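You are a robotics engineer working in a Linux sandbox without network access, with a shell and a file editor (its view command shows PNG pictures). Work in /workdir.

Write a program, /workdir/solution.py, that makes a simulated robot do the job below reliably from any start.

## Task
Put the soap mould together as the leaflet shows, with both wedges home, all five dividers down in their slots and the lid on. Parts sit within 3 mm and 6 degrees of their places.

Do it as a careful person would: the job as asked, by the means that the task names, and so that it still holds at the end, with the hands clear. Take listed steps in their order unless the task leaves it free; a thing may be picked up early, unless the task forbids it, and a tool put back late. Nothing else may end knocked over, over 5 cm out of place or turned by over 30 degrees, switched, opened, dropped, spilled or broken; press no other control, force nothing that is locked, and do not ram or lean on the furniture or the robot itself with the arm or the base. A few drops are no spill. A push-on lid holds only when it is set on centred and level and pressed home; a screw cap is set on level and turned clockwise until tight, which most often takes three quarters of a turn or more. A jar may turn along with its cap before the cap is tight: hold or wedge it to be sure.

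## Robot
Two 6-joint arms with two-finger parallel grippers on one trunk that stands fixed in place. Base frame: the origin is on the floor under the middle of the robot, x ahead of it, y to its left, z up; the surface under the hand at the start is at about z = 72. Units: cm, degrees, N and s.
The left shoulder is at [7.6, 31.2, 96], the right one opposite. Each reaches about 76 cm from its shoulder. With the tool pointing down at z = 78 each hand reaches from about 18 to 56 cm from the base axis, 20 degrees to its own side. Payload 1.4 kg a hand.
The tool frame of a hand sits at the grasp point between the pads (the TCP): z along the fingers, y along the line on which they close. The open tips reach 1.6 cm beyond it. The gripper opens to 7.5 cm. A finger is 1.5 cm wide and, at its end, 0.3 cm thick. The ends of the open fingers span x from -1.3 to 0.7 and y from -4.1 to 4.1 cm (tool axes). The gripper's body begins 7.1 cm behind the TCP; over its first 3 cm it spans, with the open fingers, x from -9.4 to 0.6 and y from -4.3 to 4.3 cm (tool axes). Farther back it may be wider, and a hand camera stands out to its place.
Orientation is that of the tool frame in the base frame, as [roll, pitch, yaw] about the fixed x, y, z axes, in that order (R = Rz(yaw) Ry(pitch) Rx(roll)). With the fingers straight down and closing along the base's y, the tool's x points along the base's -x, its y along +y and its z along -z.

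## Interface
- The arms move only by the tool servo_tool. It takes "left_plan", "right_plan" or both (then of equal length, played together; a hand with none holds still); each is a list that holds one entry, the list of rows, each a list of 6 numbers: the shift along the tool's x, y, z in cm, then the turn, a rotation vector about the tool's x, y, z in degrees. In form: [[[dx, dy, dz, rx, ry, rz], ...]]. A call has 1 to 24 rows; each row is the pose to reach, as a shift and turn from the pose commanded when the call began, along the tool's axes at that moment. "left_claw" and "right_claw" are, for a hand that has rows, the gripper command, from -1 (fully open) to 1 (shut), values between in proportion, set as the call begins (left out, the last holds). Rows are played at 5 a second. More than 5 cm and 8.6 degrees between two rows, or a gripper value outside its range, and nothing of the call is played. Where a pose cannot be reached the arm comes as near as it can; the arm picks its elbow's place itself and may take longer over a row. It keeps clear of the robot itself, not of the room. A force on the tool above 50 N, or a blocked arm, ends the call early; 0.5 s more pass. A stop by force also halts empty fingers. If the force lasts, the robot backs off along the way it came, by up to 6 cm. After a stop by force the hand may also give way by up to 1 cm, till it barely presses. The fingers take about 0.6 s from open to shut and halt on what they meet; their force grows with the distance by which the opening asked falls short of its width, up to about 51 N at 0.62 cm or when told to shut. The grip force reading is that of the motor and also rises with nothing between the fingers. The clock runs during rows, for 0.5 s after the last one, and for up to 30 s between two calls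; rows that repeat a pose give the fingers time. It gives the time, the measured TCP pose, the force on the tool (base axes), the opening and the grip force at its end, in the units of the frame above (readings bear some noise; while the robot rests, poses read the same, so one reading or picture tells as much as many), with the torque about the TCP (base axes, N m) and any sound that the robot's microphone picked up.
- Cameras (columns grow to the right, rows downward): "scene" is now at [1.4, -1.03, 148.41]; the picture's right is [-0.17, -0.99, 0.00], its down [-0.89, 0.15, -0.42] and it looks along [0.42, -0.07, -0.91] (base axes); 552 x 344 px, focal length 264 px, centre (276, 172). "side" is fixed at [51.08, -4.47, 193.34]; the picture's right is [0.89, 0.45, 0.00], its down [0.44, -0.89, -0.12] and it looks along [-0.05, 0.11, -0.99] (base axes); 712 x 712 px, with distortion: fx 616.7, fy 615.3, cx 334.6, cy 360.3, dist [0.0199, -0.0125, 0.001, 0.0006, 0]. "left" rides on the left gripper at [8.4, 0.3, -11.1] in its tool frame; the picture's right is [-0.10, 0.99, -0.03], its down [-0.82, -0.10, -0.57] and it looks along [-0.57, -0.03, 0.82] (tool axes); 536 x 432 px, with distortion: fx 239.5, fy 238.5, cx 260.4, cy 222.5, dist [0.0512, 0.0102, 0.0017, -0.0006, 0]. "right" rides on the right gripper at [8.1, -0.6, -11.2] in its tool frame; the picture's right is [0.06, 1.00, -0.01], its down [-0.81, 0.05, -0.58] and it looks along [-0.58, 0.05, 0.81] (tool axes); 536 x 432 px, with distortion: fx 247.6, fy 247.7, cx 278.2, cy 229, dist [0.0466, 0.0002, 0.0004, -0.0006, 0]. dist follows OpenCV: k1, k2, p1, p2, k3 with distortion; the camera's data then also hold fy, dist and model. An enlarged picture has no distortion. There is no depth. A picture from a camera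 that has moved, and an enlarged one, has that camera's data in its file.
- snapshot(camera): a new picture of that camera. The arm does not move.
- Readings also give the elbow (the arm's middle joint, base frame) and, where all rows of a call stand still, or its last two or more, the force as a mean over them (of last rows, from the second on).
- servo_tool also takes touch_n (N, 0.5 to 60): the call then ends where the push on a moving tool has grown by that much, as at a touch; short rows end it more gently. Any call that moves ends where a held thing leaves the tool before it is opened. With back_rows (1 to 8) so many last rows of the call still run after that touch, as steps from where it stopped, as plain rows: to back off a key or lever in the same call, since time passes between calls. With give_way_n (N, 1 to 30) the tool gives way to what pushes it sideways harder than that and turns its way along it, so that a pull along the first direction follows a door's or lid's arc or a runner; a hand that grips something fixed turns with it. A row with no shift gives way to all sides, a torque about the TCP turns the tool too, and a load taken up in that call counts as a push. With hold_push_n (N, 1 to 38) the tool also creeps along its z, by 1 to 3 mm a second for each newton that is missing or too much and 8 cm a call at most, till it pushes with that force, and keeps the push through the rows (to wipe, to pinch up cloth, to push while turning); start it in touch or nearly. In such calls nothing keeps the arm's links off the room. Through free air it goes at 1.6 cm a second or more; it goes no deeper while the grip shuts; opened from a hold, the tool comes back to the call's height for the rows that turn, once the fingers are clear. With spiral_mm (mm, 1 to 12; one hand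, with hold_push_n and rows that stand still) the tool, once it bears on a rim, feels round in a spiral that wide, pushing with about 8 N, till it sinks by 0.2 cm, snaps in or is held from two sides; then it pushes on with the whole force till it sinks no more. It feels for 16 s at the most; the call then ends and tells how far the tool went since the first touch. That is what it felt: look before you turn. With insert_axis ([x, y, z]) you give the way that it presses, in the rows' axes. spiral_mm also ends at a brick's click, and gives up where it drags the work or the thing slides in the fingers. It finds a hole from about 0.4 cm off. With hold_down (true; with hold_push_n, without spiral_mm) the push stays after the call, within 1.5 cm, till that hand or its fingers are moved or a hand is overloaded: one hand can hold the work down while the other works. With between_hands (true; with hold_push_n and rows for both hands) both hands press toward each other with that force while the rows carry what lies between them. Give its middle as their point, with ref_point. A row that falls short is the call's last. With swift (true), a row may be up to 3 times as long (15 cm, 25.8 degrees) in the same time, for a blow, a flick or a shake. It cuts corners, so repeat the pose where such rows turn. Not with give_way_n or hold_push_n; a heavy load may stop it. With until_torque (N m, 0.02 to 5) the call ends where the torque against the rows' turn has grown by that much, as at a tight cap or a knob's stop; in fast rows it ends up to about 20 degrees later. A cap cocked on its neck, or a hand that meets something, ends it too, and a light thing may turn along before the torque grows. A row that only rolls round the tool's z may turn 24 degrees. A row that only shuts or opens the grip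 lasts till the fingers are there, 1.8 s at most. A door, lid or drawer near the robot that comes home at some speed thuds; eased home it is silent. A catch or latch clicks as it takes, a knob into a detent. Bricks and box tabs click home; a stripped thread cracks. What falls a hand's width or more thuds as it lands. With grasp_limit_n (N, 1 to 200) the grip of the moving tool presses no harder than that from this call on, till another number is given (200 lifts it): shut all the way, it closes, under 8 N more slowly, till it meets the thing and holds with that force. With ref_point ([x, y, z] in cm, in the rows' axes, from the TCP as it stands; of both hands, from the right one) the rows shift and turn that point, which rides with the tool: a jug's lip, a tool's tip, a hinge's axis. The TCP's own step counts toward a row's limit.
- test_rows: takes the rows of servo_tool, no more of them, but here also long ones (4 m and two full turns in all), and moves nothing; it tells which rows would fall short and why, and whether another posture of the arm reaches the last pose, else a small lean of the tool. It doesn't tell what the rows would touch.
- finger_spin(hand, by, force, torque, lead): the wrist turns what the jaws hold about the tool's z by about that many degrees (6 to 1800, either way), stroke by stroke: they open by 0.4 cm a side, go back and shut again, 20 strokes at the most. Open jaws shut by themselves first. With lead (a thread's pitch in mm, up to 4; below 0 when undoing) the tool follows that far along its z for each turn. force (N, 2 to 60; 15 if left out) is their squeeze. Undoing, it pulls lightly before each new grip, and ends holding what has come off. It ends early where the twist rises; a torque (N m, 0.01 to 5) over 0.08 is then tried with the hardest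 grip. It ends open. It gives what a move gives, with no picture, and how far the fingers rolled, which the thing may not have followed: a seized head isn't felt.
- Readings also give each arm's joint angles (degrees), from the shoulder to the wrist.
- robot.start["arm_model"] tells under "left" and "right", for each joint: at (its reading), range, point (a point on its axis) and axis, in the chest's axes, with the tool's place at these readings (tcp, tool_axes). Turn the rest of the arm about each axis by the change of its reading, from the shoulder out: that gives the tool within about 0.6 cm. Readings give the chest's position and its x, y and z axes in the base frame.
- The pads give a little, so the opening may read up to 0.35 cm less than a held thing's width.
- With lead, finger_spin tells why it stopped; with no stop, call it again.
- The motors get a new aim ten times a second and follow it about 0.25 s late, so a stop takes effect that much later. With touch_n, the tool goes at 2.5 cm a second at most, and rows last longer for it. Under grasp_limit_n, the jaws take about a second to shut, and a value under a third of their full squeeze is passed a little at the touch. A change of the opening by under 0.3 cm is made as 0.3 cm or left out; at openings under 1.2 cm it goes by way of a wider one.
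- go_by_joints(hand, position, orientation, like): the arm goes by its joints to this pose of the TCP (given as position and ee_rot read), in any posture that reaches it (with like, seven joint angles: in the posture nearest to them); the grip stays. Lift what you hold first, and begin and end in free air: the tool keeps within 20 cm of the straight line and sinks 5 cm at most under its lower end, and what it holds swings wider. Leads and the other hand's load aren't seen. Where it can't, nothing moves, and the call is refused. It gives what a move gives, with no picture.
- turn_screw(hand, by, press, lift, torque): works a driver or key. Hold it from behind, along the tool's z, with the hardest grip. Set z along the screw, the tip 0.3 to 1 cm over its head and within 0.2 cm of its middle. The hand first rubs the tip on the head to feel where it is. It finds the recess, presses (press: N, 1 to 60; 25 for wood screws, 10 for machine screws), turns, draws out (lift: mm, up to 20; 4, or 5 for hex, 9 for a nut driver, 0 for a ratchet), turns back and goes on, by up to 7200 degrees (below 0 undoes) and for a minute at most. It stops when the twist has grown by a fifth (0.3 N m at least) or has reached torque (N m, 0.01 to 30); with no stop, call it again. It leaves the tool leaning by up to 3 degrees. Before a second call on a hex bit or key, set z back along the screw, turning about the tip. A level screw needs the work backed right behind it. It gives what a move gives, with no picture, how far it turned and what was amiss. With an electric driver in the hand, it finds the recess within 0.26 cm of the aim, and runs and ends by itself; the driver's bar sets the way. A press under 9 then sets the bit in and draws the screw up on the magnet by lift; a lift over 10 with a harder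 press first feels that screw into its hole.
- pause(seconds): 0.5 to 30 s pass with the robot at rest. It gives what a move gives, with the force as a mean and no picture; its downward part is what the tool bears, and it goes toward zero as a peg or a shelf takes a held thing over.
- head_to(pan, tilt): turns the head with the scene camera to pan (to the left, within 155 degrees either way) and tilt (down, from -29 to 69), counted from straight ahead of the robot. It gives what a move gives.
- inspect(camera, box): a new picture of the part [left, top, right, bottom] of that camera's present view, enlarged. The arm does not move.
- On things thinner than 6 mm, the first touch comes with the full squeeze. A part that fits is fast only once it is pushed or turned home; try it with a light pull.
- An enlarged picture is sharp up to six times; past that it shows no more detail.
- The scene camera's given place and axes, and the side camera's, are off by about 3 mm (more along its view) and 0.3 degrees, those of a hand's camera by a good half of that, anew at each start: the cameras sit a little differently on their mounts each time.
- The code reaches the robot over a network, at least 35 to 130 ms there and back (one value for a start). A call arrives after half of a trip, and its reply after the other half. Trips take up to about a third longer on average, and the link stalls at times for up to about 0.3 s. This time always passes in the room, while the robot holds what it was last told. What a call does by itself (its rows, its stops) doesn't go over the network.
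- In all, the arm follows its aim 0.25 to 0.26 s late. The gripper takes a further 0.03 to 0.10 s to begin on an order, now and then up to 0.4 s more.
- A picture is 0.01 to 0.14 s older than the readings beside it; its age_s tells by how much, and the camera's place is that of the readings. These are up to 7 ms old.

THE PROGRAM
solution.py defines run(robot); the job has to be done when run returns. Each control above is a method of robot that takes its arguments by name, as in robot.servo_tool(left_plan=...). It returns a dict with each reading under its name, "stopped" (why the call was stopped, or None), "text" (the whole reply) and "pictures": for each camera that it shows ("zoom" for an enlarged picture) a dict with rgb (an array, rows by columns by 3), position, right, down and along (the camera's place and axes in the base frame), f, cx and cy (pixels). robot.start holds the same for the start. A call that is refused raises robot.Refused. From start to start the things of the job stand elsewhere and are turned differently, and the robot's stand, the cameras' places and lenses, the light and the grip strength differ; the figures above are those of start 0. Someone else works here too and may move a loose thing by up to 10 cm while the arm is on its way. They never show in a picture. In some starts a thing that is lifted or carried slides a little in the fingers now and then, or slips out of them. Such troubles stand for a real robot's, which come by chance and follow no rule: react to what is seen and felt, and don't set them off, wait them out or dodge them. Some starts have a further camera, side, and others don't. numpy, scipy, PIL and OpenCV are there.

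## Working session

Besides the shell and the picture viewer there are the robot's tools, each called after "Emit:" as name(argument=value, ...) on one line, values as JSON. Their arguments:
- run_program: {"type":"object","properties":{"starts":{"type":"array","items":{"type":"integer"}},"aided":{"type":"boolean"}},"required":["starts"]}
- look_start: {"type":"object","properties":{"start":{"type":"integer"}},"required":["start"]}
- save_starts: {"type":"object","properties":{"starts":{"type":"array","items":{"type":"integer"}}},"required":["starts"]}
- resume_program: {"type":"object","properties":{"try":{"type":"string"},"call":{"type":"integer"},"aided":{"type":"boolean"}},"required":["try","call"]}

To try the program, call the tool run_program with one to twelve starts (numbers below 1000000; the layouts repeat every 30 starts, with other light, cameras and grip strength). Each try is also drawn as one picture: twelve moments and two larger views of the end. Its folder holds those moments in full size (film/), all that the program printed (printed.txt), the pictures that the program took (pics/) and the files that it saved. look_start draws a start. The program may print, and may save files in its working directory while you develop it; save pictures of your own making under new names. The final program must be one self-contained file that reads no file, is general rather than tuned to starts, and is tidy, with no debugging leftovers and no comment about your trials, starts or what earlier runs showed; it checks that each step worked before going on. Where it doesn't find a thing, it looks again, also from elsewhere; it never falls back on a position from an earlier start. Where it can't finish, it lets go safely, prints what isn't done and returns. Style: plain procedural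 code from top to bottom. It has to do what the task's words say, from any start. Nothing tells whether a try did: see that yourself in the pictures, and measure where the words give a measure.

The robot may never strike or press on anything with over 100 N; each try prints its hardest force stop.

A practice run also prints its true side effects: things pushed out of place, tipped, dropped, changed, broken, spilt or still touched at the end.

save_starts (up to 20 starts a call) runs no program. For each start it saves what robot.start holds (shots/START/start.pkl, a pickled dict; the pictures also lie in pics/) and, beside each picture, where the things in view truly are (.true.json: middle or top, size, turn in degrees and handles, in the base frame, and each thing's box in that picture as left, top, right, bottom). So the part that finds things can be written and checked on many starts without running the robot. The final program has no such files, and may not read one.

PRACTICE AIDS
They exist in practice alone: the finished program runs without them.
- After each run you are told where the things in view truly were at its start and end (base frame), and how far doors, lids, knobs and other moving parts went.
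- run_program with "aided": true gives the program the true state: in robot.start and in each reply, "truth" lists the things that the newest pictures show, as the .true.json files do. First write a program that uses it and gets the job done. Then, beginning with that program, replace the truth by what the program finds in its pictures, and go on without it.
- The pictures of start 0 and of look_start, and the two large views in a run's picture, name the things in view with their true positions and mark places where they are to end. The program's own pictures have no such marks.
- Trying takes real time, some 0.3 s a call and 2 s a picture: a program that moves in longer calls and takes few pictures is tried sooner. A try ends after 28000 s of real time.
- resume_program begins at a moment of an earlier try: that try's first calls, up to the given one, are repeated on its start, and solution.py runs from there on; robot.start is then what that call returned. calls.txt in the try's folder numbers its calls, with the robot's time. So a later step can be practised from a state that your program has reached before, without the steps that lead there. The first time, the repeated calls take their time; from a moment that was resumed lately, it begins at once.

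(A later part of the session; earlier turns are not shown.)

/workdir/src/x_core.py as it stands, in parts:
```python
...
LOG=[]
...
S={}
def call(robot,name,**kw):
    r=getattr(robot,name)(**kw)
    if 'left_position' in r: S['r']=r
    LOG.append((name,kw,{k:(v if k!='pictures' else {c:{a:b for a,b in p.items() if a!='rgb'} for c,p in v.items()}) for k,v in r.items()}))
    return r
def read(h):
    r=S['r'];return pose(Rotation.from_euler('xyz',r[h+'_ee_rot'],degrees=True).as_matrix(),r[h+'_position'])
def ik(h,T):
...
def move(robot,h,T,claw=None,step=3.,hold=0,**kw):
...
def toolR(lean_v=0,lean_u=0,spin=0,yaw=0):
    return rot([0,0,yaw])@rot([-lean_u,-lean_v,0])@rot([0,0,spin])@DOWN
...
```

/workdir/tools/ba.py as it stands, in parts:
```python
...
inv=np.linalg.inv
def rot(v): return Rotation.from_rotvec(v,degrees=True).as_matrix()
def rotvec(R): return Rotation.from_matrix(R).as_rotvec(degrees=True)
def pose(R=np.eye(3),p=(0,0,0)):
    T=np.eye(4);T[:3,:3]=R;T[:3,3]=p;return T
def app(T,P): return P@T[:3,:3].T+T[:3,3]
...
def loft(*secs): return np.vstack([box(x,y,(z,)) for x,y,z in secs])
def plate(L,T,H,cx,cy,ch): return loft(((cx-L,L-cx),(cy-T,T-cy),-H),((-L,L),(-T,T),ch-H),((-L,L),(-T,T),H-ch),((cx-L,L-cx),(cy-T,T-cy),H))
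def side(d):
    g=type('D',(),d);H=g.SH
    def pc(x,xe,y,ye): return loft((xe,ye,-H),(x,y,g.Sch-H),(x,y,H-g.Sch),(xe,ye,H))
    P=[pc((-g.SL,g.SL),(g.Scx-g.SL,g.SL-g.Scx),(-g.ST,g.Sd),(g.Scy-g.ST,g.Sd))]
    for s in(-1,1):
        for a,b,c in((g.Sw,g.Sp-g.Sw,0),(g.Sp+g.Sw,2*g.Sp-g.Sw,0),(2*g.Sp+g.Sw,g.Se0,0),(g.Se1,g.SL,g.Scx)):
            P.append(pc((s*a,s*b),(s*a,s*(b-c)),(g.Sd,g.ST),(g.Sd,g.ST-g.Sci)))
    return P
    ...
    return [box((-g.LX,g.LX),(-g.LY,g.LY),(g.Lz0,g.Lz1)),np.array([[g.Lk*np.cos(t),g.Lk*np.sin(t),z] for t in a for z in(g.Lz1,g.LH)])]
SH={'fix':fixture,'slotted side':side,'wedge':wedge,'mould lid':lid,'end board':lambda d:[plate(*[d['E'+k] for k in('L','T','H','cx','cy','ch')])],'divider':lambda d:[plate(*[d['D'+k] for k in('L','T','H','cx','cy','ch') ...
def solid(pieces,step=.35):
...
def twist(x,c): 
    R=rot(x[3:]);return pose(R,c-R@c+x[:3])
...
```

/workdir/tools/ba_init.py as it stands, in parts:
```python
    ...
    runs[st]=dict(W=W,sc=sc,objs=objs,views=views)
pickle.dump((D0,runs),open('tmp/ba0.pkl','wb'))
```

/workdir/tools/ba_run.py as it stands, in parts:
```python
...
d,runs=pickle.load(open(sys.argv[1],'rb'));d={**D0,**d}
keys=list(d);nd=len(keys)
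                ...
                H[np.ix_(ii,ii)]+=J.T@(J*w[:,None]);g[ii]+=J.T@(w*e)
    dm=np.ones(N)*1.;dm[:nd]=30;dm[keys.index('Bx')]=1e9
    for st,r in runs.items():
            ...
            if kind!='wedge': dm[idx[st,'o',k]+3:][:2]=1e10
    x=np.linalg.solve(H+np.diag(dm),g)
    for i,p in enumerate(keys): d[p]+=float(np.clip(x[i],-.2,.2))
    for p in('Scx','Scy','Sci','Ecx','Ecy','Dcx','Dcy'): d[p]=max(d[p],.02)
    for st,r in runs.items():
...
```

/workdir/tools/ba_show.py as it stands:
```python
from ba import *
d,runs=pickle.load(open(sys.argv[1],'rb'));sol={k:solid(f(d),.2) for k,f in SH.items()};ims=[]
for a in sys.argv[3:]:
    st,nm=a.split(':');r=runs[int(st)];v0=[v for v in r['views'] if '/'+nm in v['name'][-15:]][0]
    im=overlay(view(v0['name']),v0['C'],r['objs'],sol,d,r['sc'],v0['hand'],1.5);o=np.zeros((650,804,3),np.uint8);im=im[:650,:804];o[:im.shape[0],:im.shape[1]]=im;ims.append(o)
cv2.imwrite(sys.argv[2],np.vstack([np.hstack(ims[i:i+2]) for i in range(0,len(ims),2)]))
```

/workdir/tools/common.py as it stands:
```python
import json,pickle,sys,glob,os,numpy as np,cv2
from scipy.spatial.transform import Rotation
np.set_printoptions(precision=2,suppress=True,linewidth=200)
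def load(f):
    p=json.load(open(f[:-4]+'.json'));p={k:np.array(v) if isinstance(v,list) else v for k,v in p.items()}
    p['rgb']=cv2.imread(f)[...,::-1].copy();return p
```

View /workdir/tmp/a.png

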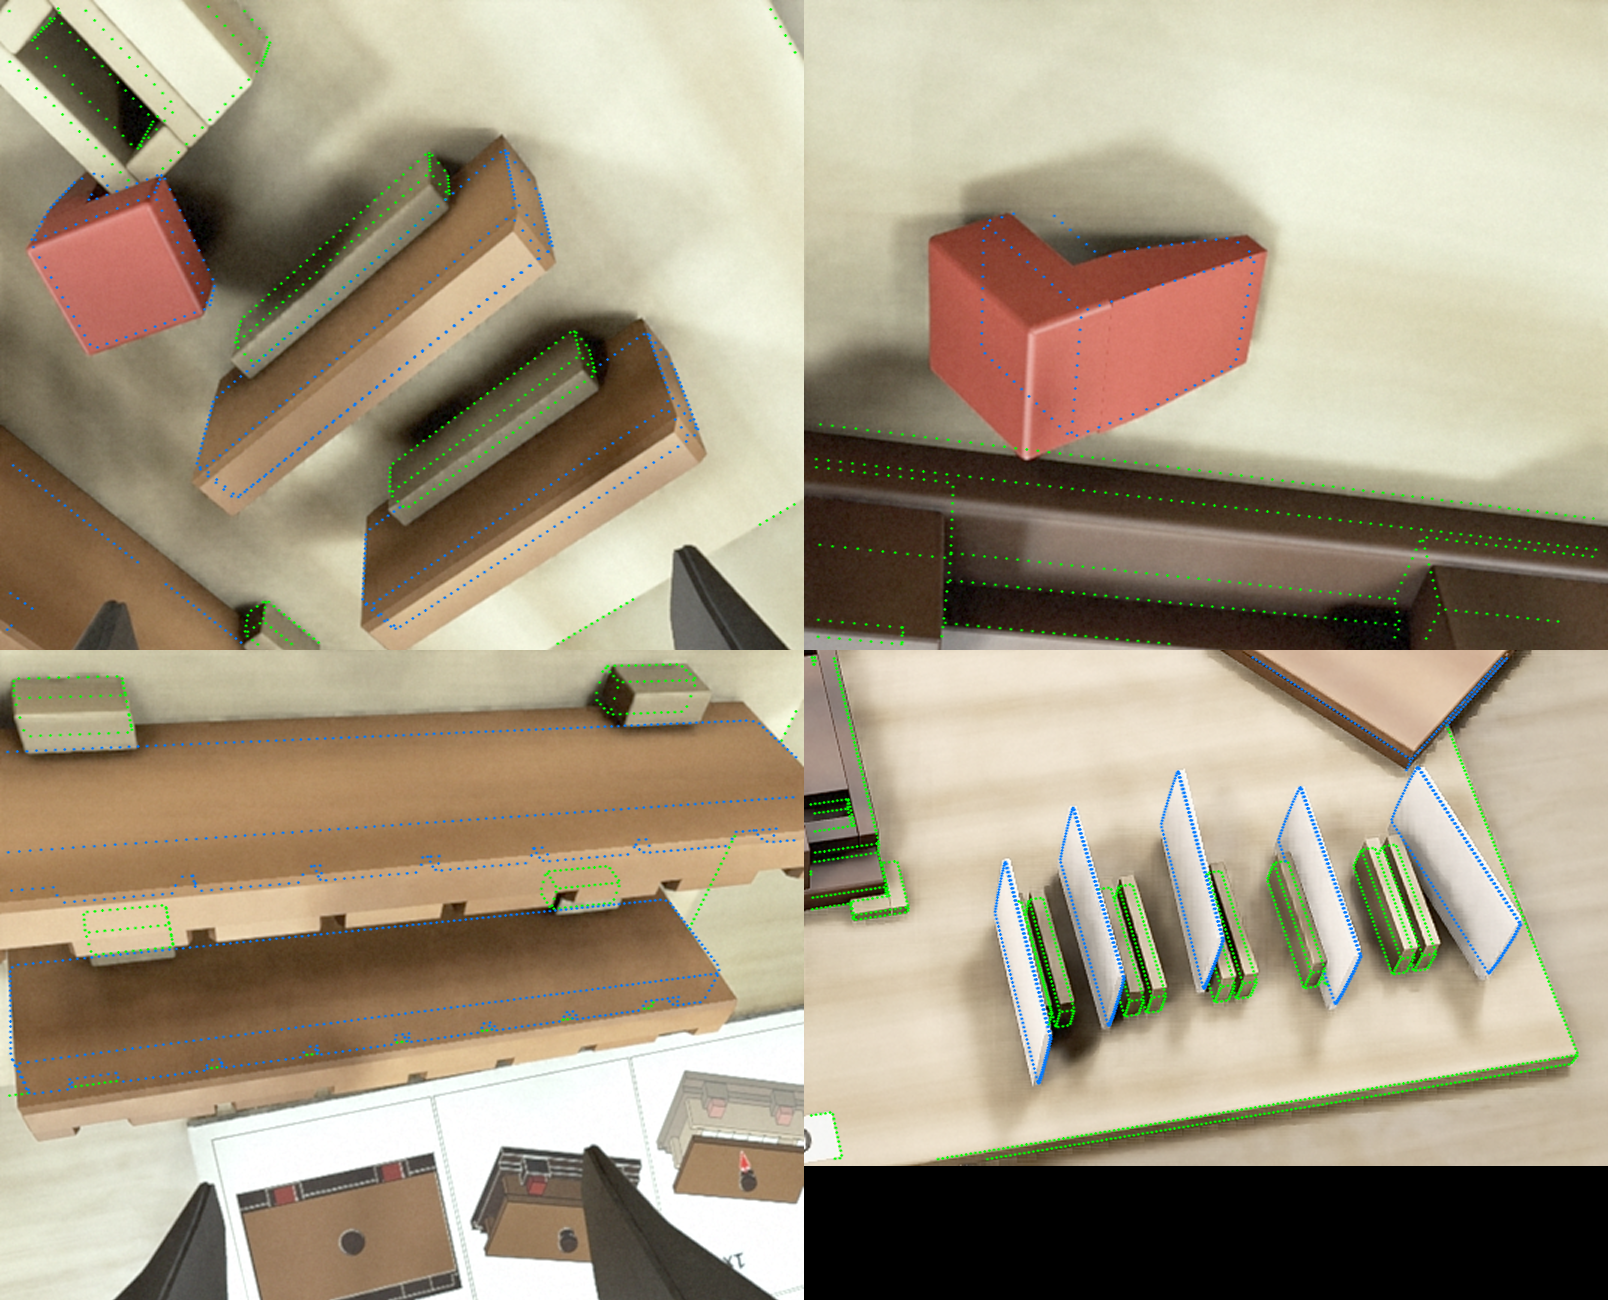

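```bash
cd /workdir; export OMP_NUM_THREADS=1 OPENBLAS_NUM_THREADS=1; python3 - <<'E'
import pickle
s=open('tools/ba_run.py').read()
s=s.replace("dm[keys.index('Bx')]=1e9","dm[keys.index('Bx')]=1e9;dm[idx[0,'s']]=1e13")
s=s.replace("'Dcx','Dcy'): d[p]=max(d[p],.02)","'Dcx','Dcy','Sbx','Sby','Sbi','Ebx','Eby','Dbx','Dby'): d[p]=max(d[p],.01)")
s=s.replace("    x=np.linalg.solve","    for p in('Sch','Sbh','Ech','Ebh','Dch','Dbh'): dm[keys.index(p)]=1e3\n    x=np.linalg.solve")
open('tools/ba_run.py','w').write(s)
s=open('tools/ba.py').read()
s=s.replace("def plate(L,T,H,cx,cy,ch): return loft(((cx-L,L-cx),(cy-T,T-cy),-H),((-L,L),(-T,T),ch-H)","def plate(L,T,H,cx,cy,ch,bx,by,bh): return loft(((bx-L,L-bx),(by-T,T-by),-H),((-L,L),(-T,T),bh-H)")
s=s.replace("'cx','cy','ch')","'cx','cy','ch','bx','by','bh')")
s=s.replace("def pc(x,xe,y,ye): return loft((xe,ye,-H),(x,y,g.Sch-H)","def pc(x,xe,y,ye,xb,yb): return loft((xb,yb,-H),(x,y,g.Sbh-H)")
s=s.replace("(g.Scy-g.ST,g.Sd))]","(g.Scy-g.ST,g.Sd),(g.Sbx-g.SL,g.SL-g.Sbx),(g.Sby-g.ST,g.Sd))]").replace("(g.Sd,g.ST-g.Sci)))","(g.Sd,g.ST-g.Sci),(s*a,s*(b-(g.Sbx if c else 0))),(g.Sd,g.ST-g.Sbi)))")
open('tools/ba.py','w').write(s)
d1,_=pickle.load(open('tmp/ba1.pkl','rb'));d,runs=pickle.load(open('tmp/ba0.pkl','rb'))
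for k in d1:
    if k[0] in 'DWL' : continue
    d[k]=d1[k]*(1.555 if k.endswith('z') or k in('SH','EH','Sch','Ech') else 1)
d.update(Sbx=.12,Sby=.08,Sbi=.08,Sbh=.4,Ebx=.19,Eby=.09,Ebh=.35,Dbx=.19,Dby=.04,Dbh=.35,Dcx=.19,Dcy=.04,Dch=.35,Wx=1.15,Wy=1.28,Wt=.3,Wb=1.1,Wf=.55,Wbx=1.02,Lz0=.9,Lz1=1.8)
pickle.dump((d,runs),open('tmp/ba0b.pkl','wb'))
E
time python3 tools/ba_run.py tmp/ba0b.pkl tmp/ba1.pkl 12,10,8,6,6,5,4,4,3,3,3 | cut -c1-2000 | head -28; python3 tools/ba_show.py tmp/ba1.pkl tmp/a.png 0:091 0:101 0:061 0:011
```

```text
0 12 337918 0.743314448957299 1.094347868664509
1 10 337775 0.7973602441502267 0.7577735986160555
2 8 337734 0.7816303763960715 0.6292643424119622
3 6 329096 0.740948671882489 0.5295089862094959
4 6 337279 0.7470761016157157 0.5167800487396939
5 5 336457 0.7212705603146752 0.45798946037333993
6 4 327086 0.6802698918310031 0.4024648987813946
7 4 339651 0.6791777893977379 0.3998267666525244
8 3 339793 0.6624372071888539 0.36032646564580706
9 3 331558 0.6621526867667094 0.3610131764527688
10 3 341648 0.6609530931870341 0.36122243137136384
{'sx': 11.603, 'sy': 8.194, 'sz': 1.439, 'fx': 10.72, 'f0': -3.814, 'f1': 3.842, 'fz': 2.586, 'g1': 5.276, 'g2': 7.527, 'p0': 4.575, 'p1': 8.012, 'pz': 4.462, 'n0': -6.358, 'n1': -5.255, 'e1': 6.372, 'q0': 4.374, 'q1': 8.208, 'qv0': -8.002, 'qv1': -6.253, 'c0': 5.05, 'c1': 7.526, 'cv': -5.273, 'qz': 4.459, 'bz': 0.616, 'b0': 11.749, 'b1': 12.459, 'b2': 6.601, 'b3': 9.074, 'b4': 9.998, 'b5': 8.35, 'ru': -26.595, 'rd': 7.249, 'rw': 1.143, 'rv1': 4.349, 'rv2': -1.452, 'rg': 0.846, 'rt': 1.589, 'rz': 1.455, 'eu1': -32.878, 'eu2': -27.551, 'ev': -11.599, 'ew': 2.881, 'eg': 0.629, 'et': 1.249, 'ez': 1.998, 'hu1': -20.79, 'hu2': -15.48, 'hw': 1.823, 'hv0': -13.43, 'hv1': -9.971, 'hz': 2.968, 'hp': 1.263, 'hp0': -11.707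, 'hp1': -10.542, 'du': 17.386, 'dd': 4.063, 'dv': -13.051, 'dw': 2.874, 'dg': 0.183, 'dt': 0.804, 'dz': 2.066, 'Bx': 39.55, 'B0': -21.204, 'B1': 9.605, 'Bz': 1.257, 'lx': 7.268, 'l0': -20.446, 'l1': -18.278, 'SL': 10.632, 'ST': 0.672, 'SH': 3.083, 'Sd': 0.204, 'Sp': 2.794, 'Sw': 0.207, 'Se0': 8.221, 'Se1': 9.473, 'Scx': 0.081, 'Scy': 0.074, 'Sci': 0.102, 'Sch': 0.733, 'EL': 4.292, 'ET': 0.576, 'EH': 2.575, 'Ecx': 0.192, 'Ecy': 0.087, 'Ech': 0.329, 'DL': 4.353, 'DT': 0.057, 'DH': 2.501, 'Dcx': 0.165, 'Dcy': 0.059, 'Dch': 0.432, 'Wx': 1.14, 'Wy': 1.28, 'WH': 2.262, 'Wh': 0.833, 'Wt': 0.344, 'Wm': -0.167, 'Wb': 1.156, 'Wf': 0.703, 'Wbx': 1.021, 'LX': 11.315, 'LY': 5.865, 'Lz0': 1.364, 'Lz1': 1.366, 'Lk': 1.237, 'LH': 3.929, 'Sbx': 0.112, 'Sby': 0.11, 'Sbi': 0.634, 'Sbh': 0.176, 'Ebx': 0.421, 'Eby': 0.128, 'Ebh': 0.345, 'Dbx': 0.166, 'Dby': 0.01, 'Dbh': 0.442}
0 [1.0, 1.0, 0.995]
   slotted side [-26.59   4.35   3.07] [ 0.   -0.    0.02]
   slotted side [-26.58  -1.46   3.09] [-0.   -0.    0.01]
   end board [-32.87 -11.6    2.47] [  0.     0.   -89.99]
   end board [-27.55 -11.6    2.48] [  0.    -0.   -89.99]
   divider [ 16.27 -14.43   2.63] [ -0.     0.   -91.15]
   divider [ 19.77 -12.29   2.64] [ -0.     0.   -89.92]
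   divider [ 24.55 -11.23   2.64] [ -0.    0.  -93.7]
   divider [ 29.66 -13.06   2.64] [ -0.     0.   -89.97]
   divider [ 35.88 -12.89   2.69] [  0.    -0.   -78.85]
   wedge [  2.32 -11.71   0.65] [42.73 46.82 86.7 ]
   wedge [-23.17  -9.37   2.19] [  0.54  -0.32 -21.67]
   mould lid [34.33  6.98 -0.05] [  0.   -0.  -51.3]
1 [1.0, 1.0, 1.028]
   slotted side [-26.59   4.35   3.09] [-0.    0.   -0.01]
   slotted side [-26.59  -1.45   3.09] [-0.   -0.    0.01]
real	3m5.175s
user	3m0.900s
sys	0m6.065s
```

View /workdir/tmp/a.png

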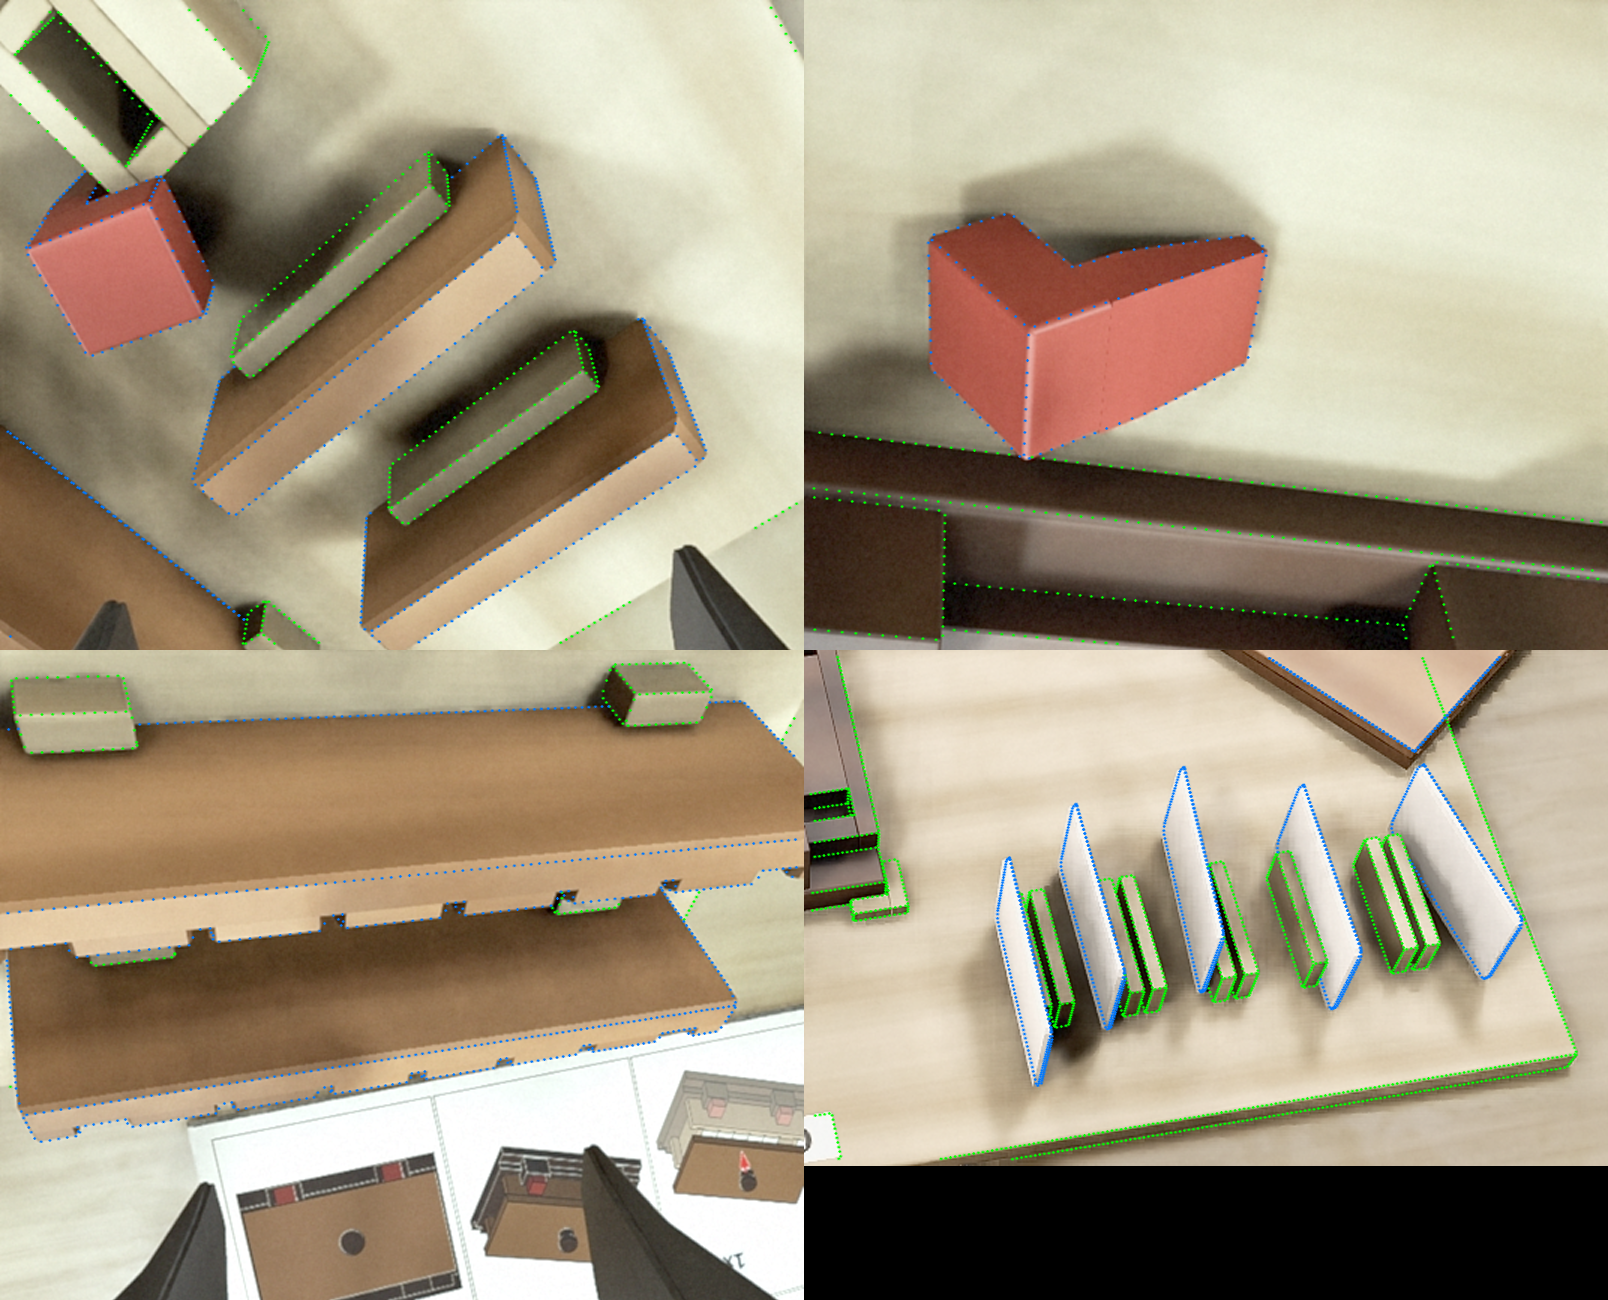

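```bash
cd /workdir; export OMP_NUM_THREADS=1 OPENBLAS_NUM_THREADS=1; cat > tools/armfit.py <<'E'
from ba import *
from scipy.optimize import least_squares
d,runs=pickle.load(open('tmp/ba1.pkl','rb'))
def fk(m,q):
    T=pose(p=[0,0,96]);ax=[];pt=[]
    for i,j in enumerate((0,1,3,4,5,6)):
        a=np.array(m['axis'][j]);p=np.array(m['point'][j]);ax.append(T[:3,:3]@a);pt.append(app(T,p));R=rot(a*(q[i]-m['at'][j]));T=T@pose(R,p-R@p)
    return T@pose(np.array(m['tool_axes']).T,m['tcp']),np.array(ax),np.array(pt)
def grav(T,ax,pt):
    ms=[(1,1.5,(pt[1]+pt[2])/2),(2,1.,(pt[2]+pt[3])/2),(3,.45,pt[3]),(4,.4,app(T,np.array([-4.4,0,-16.6]))),(5,.75,app(T,np.array([-3.5,0,-9])))]
    return np.array([sum(np.cross(c-pt[j],[0,0,-.0981*w])@ax[j] for l,w,c in ms if l>=j) for j in range(6)])
for st,r in runs.items():
  L=pickle.load(open(f'runs/004_start{st}/log.pkl','rb'));am=L[0][2]['arm_model']
  vs=[v for v in r['views'] if v['kind']=='snapshot'];pre=[]
  for v in vs:
    q=np.delete(v['q'],2);T,ax,pt=fk(am[v['cam']],q);pre.append((q,T,grav(T,ax,pt)))
  print(st,'fk vs read',np.abs([(inv(T)@v['T'])[:3,3] for v,(q,T,g) in zip(vs,pre)]).max(0),'mount spread',np.std([v['hand'][:3,3] for v in vs if v['cam']=='left'],0))
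  for mode in(0,1,2,3):
    sig=np.r_[[.05,.05,.05,.01,.01,.5],np.tile(np.r_[[3]*6,[.17]*6,[.5 if mode>0 else 1e-4]*6,[.5 if mode>1 else 1e-4]*6,[1 if mode>2 else 1e-4]*6],2)]
    def res(x,full=False):
        x=x*sig;W=r['W']@twist(x[:6],np.zeros(3));o=[]
        for v,(q,T,g) in zip(vs,pre):
            y=x[6:36] if v['cam']=='left' else x[36:]
            T2=fk(am[v['cam']],q+y[:6]+y[12:18]*g+y[18:24]*np.tanh(g/.05)+y[24:]*np.radians(q-[25,35,85,40,90,0]))[0]@inv(T)@v['T']
            M=W@v['C']@inv(v['hand']@twist(y[6:12],np.zeros(3)));o.append(np.r_[M[:3,3]-T2[:3,3],rotvec(M[:3,:3]@T2[:3,:3].T)])
        o=np.array(o)
        return o if full else np.r_[(o/[.05,.05,.05,.15,.15,.15]).ravel(),x/sig]
    s=least_squares(res,np.zeros(len(sig)),loss='soft_l1',max_nfev=12);o=res(s.x,1);x=s.x*sig
    print(' mode',mode,'rms',np.sqrt((o**2).mean(0)),'max',np.abs(o).max(0))
    if mode==3: print(x[:6]);print(x[6:].reshape(2,5,6).transpose(1,0,2).reshape(5,12))
E
time python3 tools/armfit.py
```

```text
0 fk vs read [0.08 0.06 0.06] mount spread [0.04 0.02 0.02]
 mode 0 rms [0.2  0.22 0.1  0.22 0.14 0.12] max [0.46 0.44 0.26 0.45 0.33 0.33]
 mode 1 rms [0.21 0.27 0.12 0.25 0.23 0.13] max [0.51 0.53 0.31 0.54 0.57 0.33]
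 mode 2 rms [0.21 0.26 0.12 0.24 0.23 0.13] max [0.52 0.51 0.31 0.51 0.53 0.32]
 mode 3 rms [0.1  0.09 0.08 0.24 0.28 0.26] max [0.3  0.22 0.18 0.5  0.74 0.65]
[-0.01 -0.01 -0.   -0.   -0.    0.19]
[[ 0.2   1.24 -2.26  4.01  1.77  0.31 -0.45 -1.77  2.24 -3.75 -1.69  0.62]
 [ 0.03  0.   -0.04 -0.02 -0.01 -0.02  0.12  0.04 -0.01 -0.01  0.05  0.  ]
 [ 0.    0.09 -0.18  0.16 -0.   -0.   -0.   -0.05  0.37 -0.08  0.01  0.  ]
 [ 0.    0.03 -0.06  0.19  0.09 -0.01 -0.   -0.05  0.06 -0.1   0.07  0.01]
 [-1.15 -0.3   0.62 -0.25  0.02  0.04  0.43  0.28 -0.46  0.19 -0.09  0.01]]
1 fk vs read [0.04 0.06 0.05] mount spread [0.02 0.03 0.02]
 mode 0 rms [0.13 0.17 0.12 0.2  0.19 0.2 ] max [0.32 0.44 0.34 0.46 0.54 0.68]
 mode 1 rms [0.18 0.35 0.13 0.17 0.28 0.19] max [0.39 0.87 0.39 0.46 0.69 0.64]
 mode 2 rms [0.12 0.29 0.12 0.16 0.26 0.18] max [0.27 0.69 0.4  0.53 0.67 0.66]
 mode 3 rms [0.08 0.09 0.12 0.14 0.14 0.33] max [0.21 0.27 0.43 0.52 0.34 1.09]
[-0.67 -0.11  0.04 -0.01 -0.    1.4 ]
[[-1.23  1.65 -3.72  4.44  0.22 -3.13  0.93 -2.32  0.67 -2.1   0.17 -1.63]
 [ 0.11 -0.09 -0.15  0.1   0.15  0.09 -0.    0.13  0.03 -0.07 -0.01 -0.01]
 [ 0.    0.04  0.17  2.76  0.03 -0.02 -0.    0.15  0.17 -0.01 -0.03  0.01]
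 [ 0.    0.04 -0.06 -0.14  0.16 -0.39  0.   -0.05  0.02  0.03  0.01  0.22]
 [-1.78  0.21  1.28  2.43  0.11  0.24  0.21 -1.22 -0.78 -0.8   0.12 -0.04]]
10 fk vs read [0.05 0.06 0.06] mount spread [0.02 0.02 0.01]
 mode 0 rms [0.08 0.09 0.12 0.2  0.31 0.15] max [0.2  0.18 0.29 0.52 0.8  0.36]
 mode 1 rms [0.12 0.18 0.13 0.24 0.23 0.15] max [0.27 0.44 0.31 0.75 0.6  0.35]
 mode 2 rms [0.13 0.16 0.13 0.21 0.19 0.15] max [0.34 0.38 0.3  0.61 0.62 0.36]
 mode 3 rms [0.08 0.08 0.13 0.26 0.2  0.3 ] max [0.23 0.19 0.31 0.91 0.53 0.78]
[-0.06 -0.02  0.01 -0.   -0.    0.45]
[[-1.12  1.6  -4.96  3.05 -0.7   0.13  1.36 -0.81  1.64 -2.77  2.68  1.59]
 [ 0.09 -0.28 -0.25 -0.01  0.1   0.06 -0.06  0.39  0.29 -0.03 -0.01 -0.  ]
 [ 0.    0.02  0.56  0.34 -0.02  0.03  0.   -0.03  0.11 -0.03  0.03  0.  ]
 [ 0.    0.04 -0.12  0.16  0.05  0.59  0.   -0.02  0.04 -0.07 -0.06  0.08]
 [-1.16 -0.28  0.72  0.5  -0.06  0.18  0.25 -0.1  -0.71 -0.25  0.03  0.05]]
real	0m49.389s
user	0m49.244s
sys	0m0.058s
```

```bash
cd /workdir; cat >> src/x_core.py <<'E'
def fk(h,q):
    sg=1 if h=='left' else -1
    T=pose(rot([0,0,q[0]]),[6,30*sg,96])@pose(rot([0,q[1],0]),[2,0,0])@pose(rot([0,q[2]-13.76,0]),[0,0,26.4])@pose(rot([0,q[3]+13.76,0]),[0,0,25.23])
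    return T@pose(rot([-q[4],0,0]),[0,0,7.4])@pose(rot([0,0,q[5]]))@pose(p=[4.4,0,16.63])
E
cat > src/x_fric.py <<'E'
def run(robot):
    try: main(robot)
    finally: pickle.dump((LOG,REC),open('log.pkl','wb'))
REC=[]
def main(robot):
    S['r']=robot.start
    tr=robot.start['truth']
    base=[t for t in tr if t['name']=='mould base'][0];c=np.array(base['centre']);yaw=base['yaw']+90;z0=base['foot_top_z'][0]
    move(robot,'left',pose(toolR(),[24,45,z0+24]))
    h='right'
    T=pose(toolR(25,0,0,yaw),[c[0]-1,c[1],z0+12]);q0=ik(h,T);print(q0,np.abs(fk(h,q0)-T).max())
    move(robot,h,T)
    def sync(T):
        r=call(robot,'go_by_joints',hand=h,position=T[:3,3].tolist(),orientation=Rotation.from_matrix(T[:3,:3]).as_euler('xyz',degrees=True).tolist());S['cmd']=T
        print('sync',r['t'],ik(h,read(h))-ik(h,T))
    def go(Ts,tag,**kw):
        rows=[]
        for T in Ts: rel=inv(S['cmd'])@T;rows.append(np.r_[rel[:3,3],rotvec(rel[:3,:3])].tolist())
        r=call(robot,'servo_tool',**{h+'_plan':[rows]},**kw);S['cmd']=Ts[-1]
        REC.append((tag,r['t'],ik(h,Ts[-1]),ik(h,read(h)),read(h),np.r_[r[h+'_wrist_force'],r[h+'_wrist_torque']],r['stopped']));return r
    sync(T)
    for j in range(6):
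        for a in np.r_[np.arange(.3,1.9,.3),np.arange(1.5,-1.9,-.3),np.arange(-1.5,.1,.3)]:
            go([fk(h,q0+a*np.eye(6)[j])],j)
    for a in np.r_[np.arange(.5,2.1,.5),np.arange(1.5,-2.1,-.5),np.arange(-1.5,2.1,.5)]:
        go([fk(h,q0+a*np.array([1,1,-1,1,1,1]))],'all');call(robot,'snapshot',camera=h)
    for i in range(3): go([S['cmd']]*5,'rest')
    go([T]*4,'shut',right_claw=1)
    go([pose(p=[0,0,-i])@T for i in range(1,7)],'down')
    for i in np.arange(6.25,10.6,.25): go([pose(p=[0,0,-i])@T]*3,'press')
    go([pose(p=[0,0,-6])@T]*2,'up')
    r=go([pose(p=[0,0,-i])@T for i in np.arange(6.25,11,.25)],'touch',touch_n=6);print(r['text'])
    for i in range(2): go([S['cmd']]*3,'still')
    r=go([S['cmd']]*10,'push',hold_push_n=20,insert_axis=(T[:3,:3].T@[0,0,-1]).tolist());print(r['text'].split('right_position')[1])
    for i in range(2): go([S['cmd']]*3,'still')
    go([pose(p=[0,0,3])@S['cmd']]*2,'up3')
    sync(T)
E
cat src/x_core.py src/x_fric.py > solution.py
```

```text
(no output)
```

Emit:
run_program(starts=[1,10], aided=true)

```text
start 1: the program ran to its end; ended at 192 s after 219 calls; force stops 0; side effects: none; picture: runs/005_start1/film.png
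truly, at the start (base frame, cm): slotted side middle [46.5, 26.3, 72.2], turned 103.0 degrees; slotted side middle [40.9, 25.0, 72.2], turned 103.0 degrees; end board middle [29.6, 28.8, 71.6], turned 103.0 degrees; end board middle [30.8, 23.6, 71.6], turned 103.0 degrees; divider middle [39.3, -18.9, 71.6], turned 107.0 degrees; divider middle [40.6, -24.4, 71.6], turned 103.0 degrees; divider middle [41.1, -30.3, 71.6], turned 97.0 degrees; divider middle [42.4, -32.3, 71.6], turned 103.0 degrees; divider middle [43.4, -36.2, 71.6], turned 103.0 degrees; wedge middle [38.6, 16.2, 70.2], turned 168.0 degrees; wedge middle [34.3, 5.5, 70.2], turned 142.0 degrees; mould lid middle [66.8, -20.9, 70.7], turned -95.0 degrees; mould leaflet middle [62.5, 42.3, 81.1], turned -75.0 degrees; mould base middle [48.4, -0.5, 71.3], turned -77.0 degrees; mould board middle [42.7, -1.9, 70.0], turned -77.0 degrees
truly, at the end (base frame, cm): slotted side middle [46.5, 26.3, 72.2], turned 103.0 degrees; slotted side middle [40.9, 25.0, 72.2], turned 103.0 degrees; end board middle [29.6, 28.8, 71.6], turned 103.0 degrees; end board middle [30.8, 23.6, 71.6], turned 103.0 degrees; divider middle [39.3, -18.9, 71.6], turned 107.0 degrees; divider middle [40.6, -24.4, 71.6], turned 103.0 degrees; divider middle [41.1, -30.3, 71.6], turned 97.0 degrees; divider middle [42.4, -32.3, 71.6], turned 103.0 degrees; divider middle [43.4, -36.2, 71.6], turned 103.0 degrees; wedge middle [38.6, 16.3, 70.2], turned 168.0 degrees; wedge middle [34.3, 5.5, 70.2], turned 142.0 degrees; mould lid middle [66.8, -20.9, 70.7], turned -95.0 degrees; mould base middle [48.5, -0.5, 71.3], turned -77.0 degrees; mould board middle [42.7, -1.9, 70.0], turned -77.0 degrees; cedar block middle [73.9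, 17.8, 68.9], turned 103.0 degrees; teal t-shirt middle [84.9, -2.0, 71.1], its own corners (two of the hem, then the upper outer ends) [[92.3, 0.7, 68.0], [86.8, -2.4, 68.0], [80.6, 6.3, 68.0], [92.8, -7.4, 68.0]], the middle of its top edge [76.4, -0.4, 68.5], 20% lying open
[36.86 47.82 76.82 32.27 -9.84 21.84] 7.105427357601002e-15
sync 7.1 [-0.14 -0.07 -0.19  0.22  0.37 -0.13]
t: 182.7
left_position: [23.95, 45.01, 93.05]
left_ee_rot: [-179.9, -0.7, -179.9]
left_wrist_force: [-0.5, 0.6, -0.4]
left_wrist_torque: [0.02, -0.01, 0.0]
left_opening: 7.5
left_grasp_force: 0.1
left_joint angles: [-33.8, 1.2, 0.0, 114.9, 64.6, 90.3, -33.7]
left_elbow: [8.1, 31.4, 122.41]
right_position: [47.35, -0.4, 73.47]
right_ee_rot: [180.0, 24.7, -166.9]
right_wrist_force: [-0.1, -0.3, 0.4]
right_wrist_torque: [-0.04, 0.0, 0.02]
right_opening: 0.0
right_grasp_force: 39.1
right_joint angles: [37.0, 56.2, 0.0, 79.9, 21.1, 99.8, 21.9]
right_elbow: [25.07, -15.59, 110.71]
right joints allow a turn about the tool's z of: [90.0, -140.0]
chest position: [-0.01, 0.0, 96.0]
chest axes: [[1.0, 0.0, 0.0], [0.0, 1.0, 0.0], [0.0, 0.0, 1.0]]
head pan, tilt: [-5.4, 64.3]
stopped in row 12 (right hand): the force on the tool changed by as much as was asked; the commanded pose now lies on the row's line, as far along as the tool got
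: [47.33, -0.38, 73.23]
right_ee_rot: [-179.6, 24.3, -166.7]
right_wrist_force: [-9.2, -5.3, 18.0]
right_mean force: [-6.82, -4.14, 12.69]
right_wrist_torque: [-0.02, 0.06, -0.05]
right_opening: 0.0
right_grasp_force: 39.2
right_joint angles: [37.0, 56.8, 0.0, 79.0, 21.8, 99.9, 21.9]
right_elbow: [25.21, -15.51, 110.5]
right joints allow a turn about the tool's z of: [90.0, -140.0]
chest position: [-0.05, -0.01, 96.0]
chest axes: [[1.0, 0.0, 0.0004], [0.0, 1.0, 0.0001], [-0.0004, -0.0001, 1.0]]
head pan, tilt: [-5.4, 64.3]
sync 192.2 [ 0.    0.12  0.09 -0.02  0.06 -0.14]

start 10: the program ran to its end; ended at 172 s after 219 calls; force stops 0; side effects: none; picture: runs/005_start10/film.png
truly, at the start (base frame, cm): slotted side middle [46.7, 27.4, 76.3], turned 100.0 degrees; slotted side middle [41.1, 26.4, 76.3], turned 100.0 degrees; end board middle [30.2, 30.8, 75.7], turned 100.0 degrees; end board middle [31.1, 25.6, 75.7], turned 100.0 degrees; divider middle [36.4, -15.5, 75.7], turned 99.0 degrees; divider middle [37.9, -21.9, 75.7], turned 100.0 degrees; divider middle [37.5, -24.8, 75.7], turned 99.0 degrees; divider middle [37.4, -28.3, 75.7], turned 97.0 degrees; divider middle [39.9, -33.7, 75.7], turned 100.0 degrees; wedge middle [38.3, 15.2, 74.2], turned -147.0 degrees; wedge middle [37.0, 22.2, 74.2], turned -64.0 degrees; mould lid middle [53.2, -30.3, 75.1], turned 91.0 degrees; mould board middle [41.3, 0.0, 74.1], turned -80.0 degrees; mould base middle [46.9, 1.0, 75.4], turned -80.0 degrees; roll-on deodorant middle [41.9, 53.1, 77.3], turned -131.0 degrees; roll-on deodorant middle [69.3, -9.3, 77.3], turned 73.0 degrees
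truly, at the end (base frame, cm): slotted side middle [46.7, 27.4, 76.3], turned 100.0 degrees; slotted side middle [41.1, 26.4, 76.3], turned 100.0 degrees; end board middle [30.3, 30.8, 75.7], turned 100.0 degrees; end board middle [31.1, 25.7, 75.7], turned 100.0 degrees; divider middle [36.4, -15.5, 75.7], turned 99.0 degrees; divider middle [37.9, -21.9, 75.7], turned 100.0 degrees; divider middle [37.5, -24.8, 75.7], turned 99.0 degrees; divider middle [37.4, -28.3, 75.7], turned 97.0 degrees; divider middle [39.9, -33.7, 75.7], turned 100.0 degrees; wedge middle [38.4, 15.2, 74.2], turned -147.0 degrees; wedge middle [37.0, 22.2, 74.2], turned -64.0 degrees; mould lid middle [53.2, -30.3, 75.1], turned 91.0 degrees; mould base middle [47.0, 1.0, 75.4], turned -80.0 degrees; mould board middle [41.3, 0.0, 74.1], turned -80.0 degrees; roll-on deodorant middle [69.3, -9.3, 77.3], turned 73.0 degrees; roll-on deodorant middle [41.9, 53.1, 77.3], turned -131.0 degrees
[ 39.55  44.63  72.65  40.64 -12.03  27.19] 1.4210854715202004e-14
sync 4.7 [-0.11  0.01 -0.67  1.01  0.2   0.25]
t: 163.1
left_position: [23.75, 44.92, 97.29]
left_ee_rot: [179.1, -0.4, -180.0]
left_wrist_force: [0.2, 1.0, -0.3]
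left_wrist_torque: [-0.02, 0.02, -0.01]
left_opening: 7.49
left_grasp_force: 0.1
left_joint angles: [-33.3, -1.2, 0.0, 107.5, 73.6, 91.0, -33.3]
left_elbow: [7.22, 30.8, 122.39]
right_position: [45.71, 1.06, 77.2]
right_ee_rot: [-179.8, 24.6, -169.9]
right_wrist_force: [0.0, 0.6, 2.3]
right_wrist_torque: [0.0, 0.02, 0.01]
right_opening: 0.0
right_grasp_force: 45.0
right_joint angles: [39.7, 51.4, 0.0, 79.3, 27.7, 102.0, 27.4]
right_elbow: [23.39, -15.49, 112.49]
right joints allow a turn about the tool's z of: [90.0, -150.0]
chest position: [0.01, 0.01, 96.0]
chest axes: [[1.0, 0.0, 0.0], [0.0, 1.0, 0.0], [0.0, 0.0, 1.0]]
head pan, tilt: [-7.9, 61.8]
stopped in row 15 (right hand): the force on the tool changed by as much as was asked; the commanded pose now lies on the row's line, as far along as the tool got
: [45.78, 1.11, 77.0]
right_ee_rot: [-179.6, 25.0, -169.6]
right_wrist_force: [-7.2, -4.9, 15.0]
right_mean force: [-4.43, -2.58, 12.0]
right_wrist_torque: [-0.02, 0.05, 0.0]
right_opening: 0.0
right_grasp_force: 46.1
right_joint angles: [39.8, 51.7, 0.0, 79.4, 27.0, 102.4, 27.1]
right_elbow: [23.39, -15.39, 112.42]
right joints allow a turn about the tool's z of: [90.0, -150.0]
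chest position: [-0.02, -0.0, 96.0]
chest axes: [[1.0, 0.0, 0.0004], [0.0, 1.0, 0.0001], [-0.0004, -0.0001, 1.0]]
head pan, tilt: [-7.9, 61.8]
sync 172.1 [ 0.16  0.33 -0.41  0.21 -0.26 -0.19]
```

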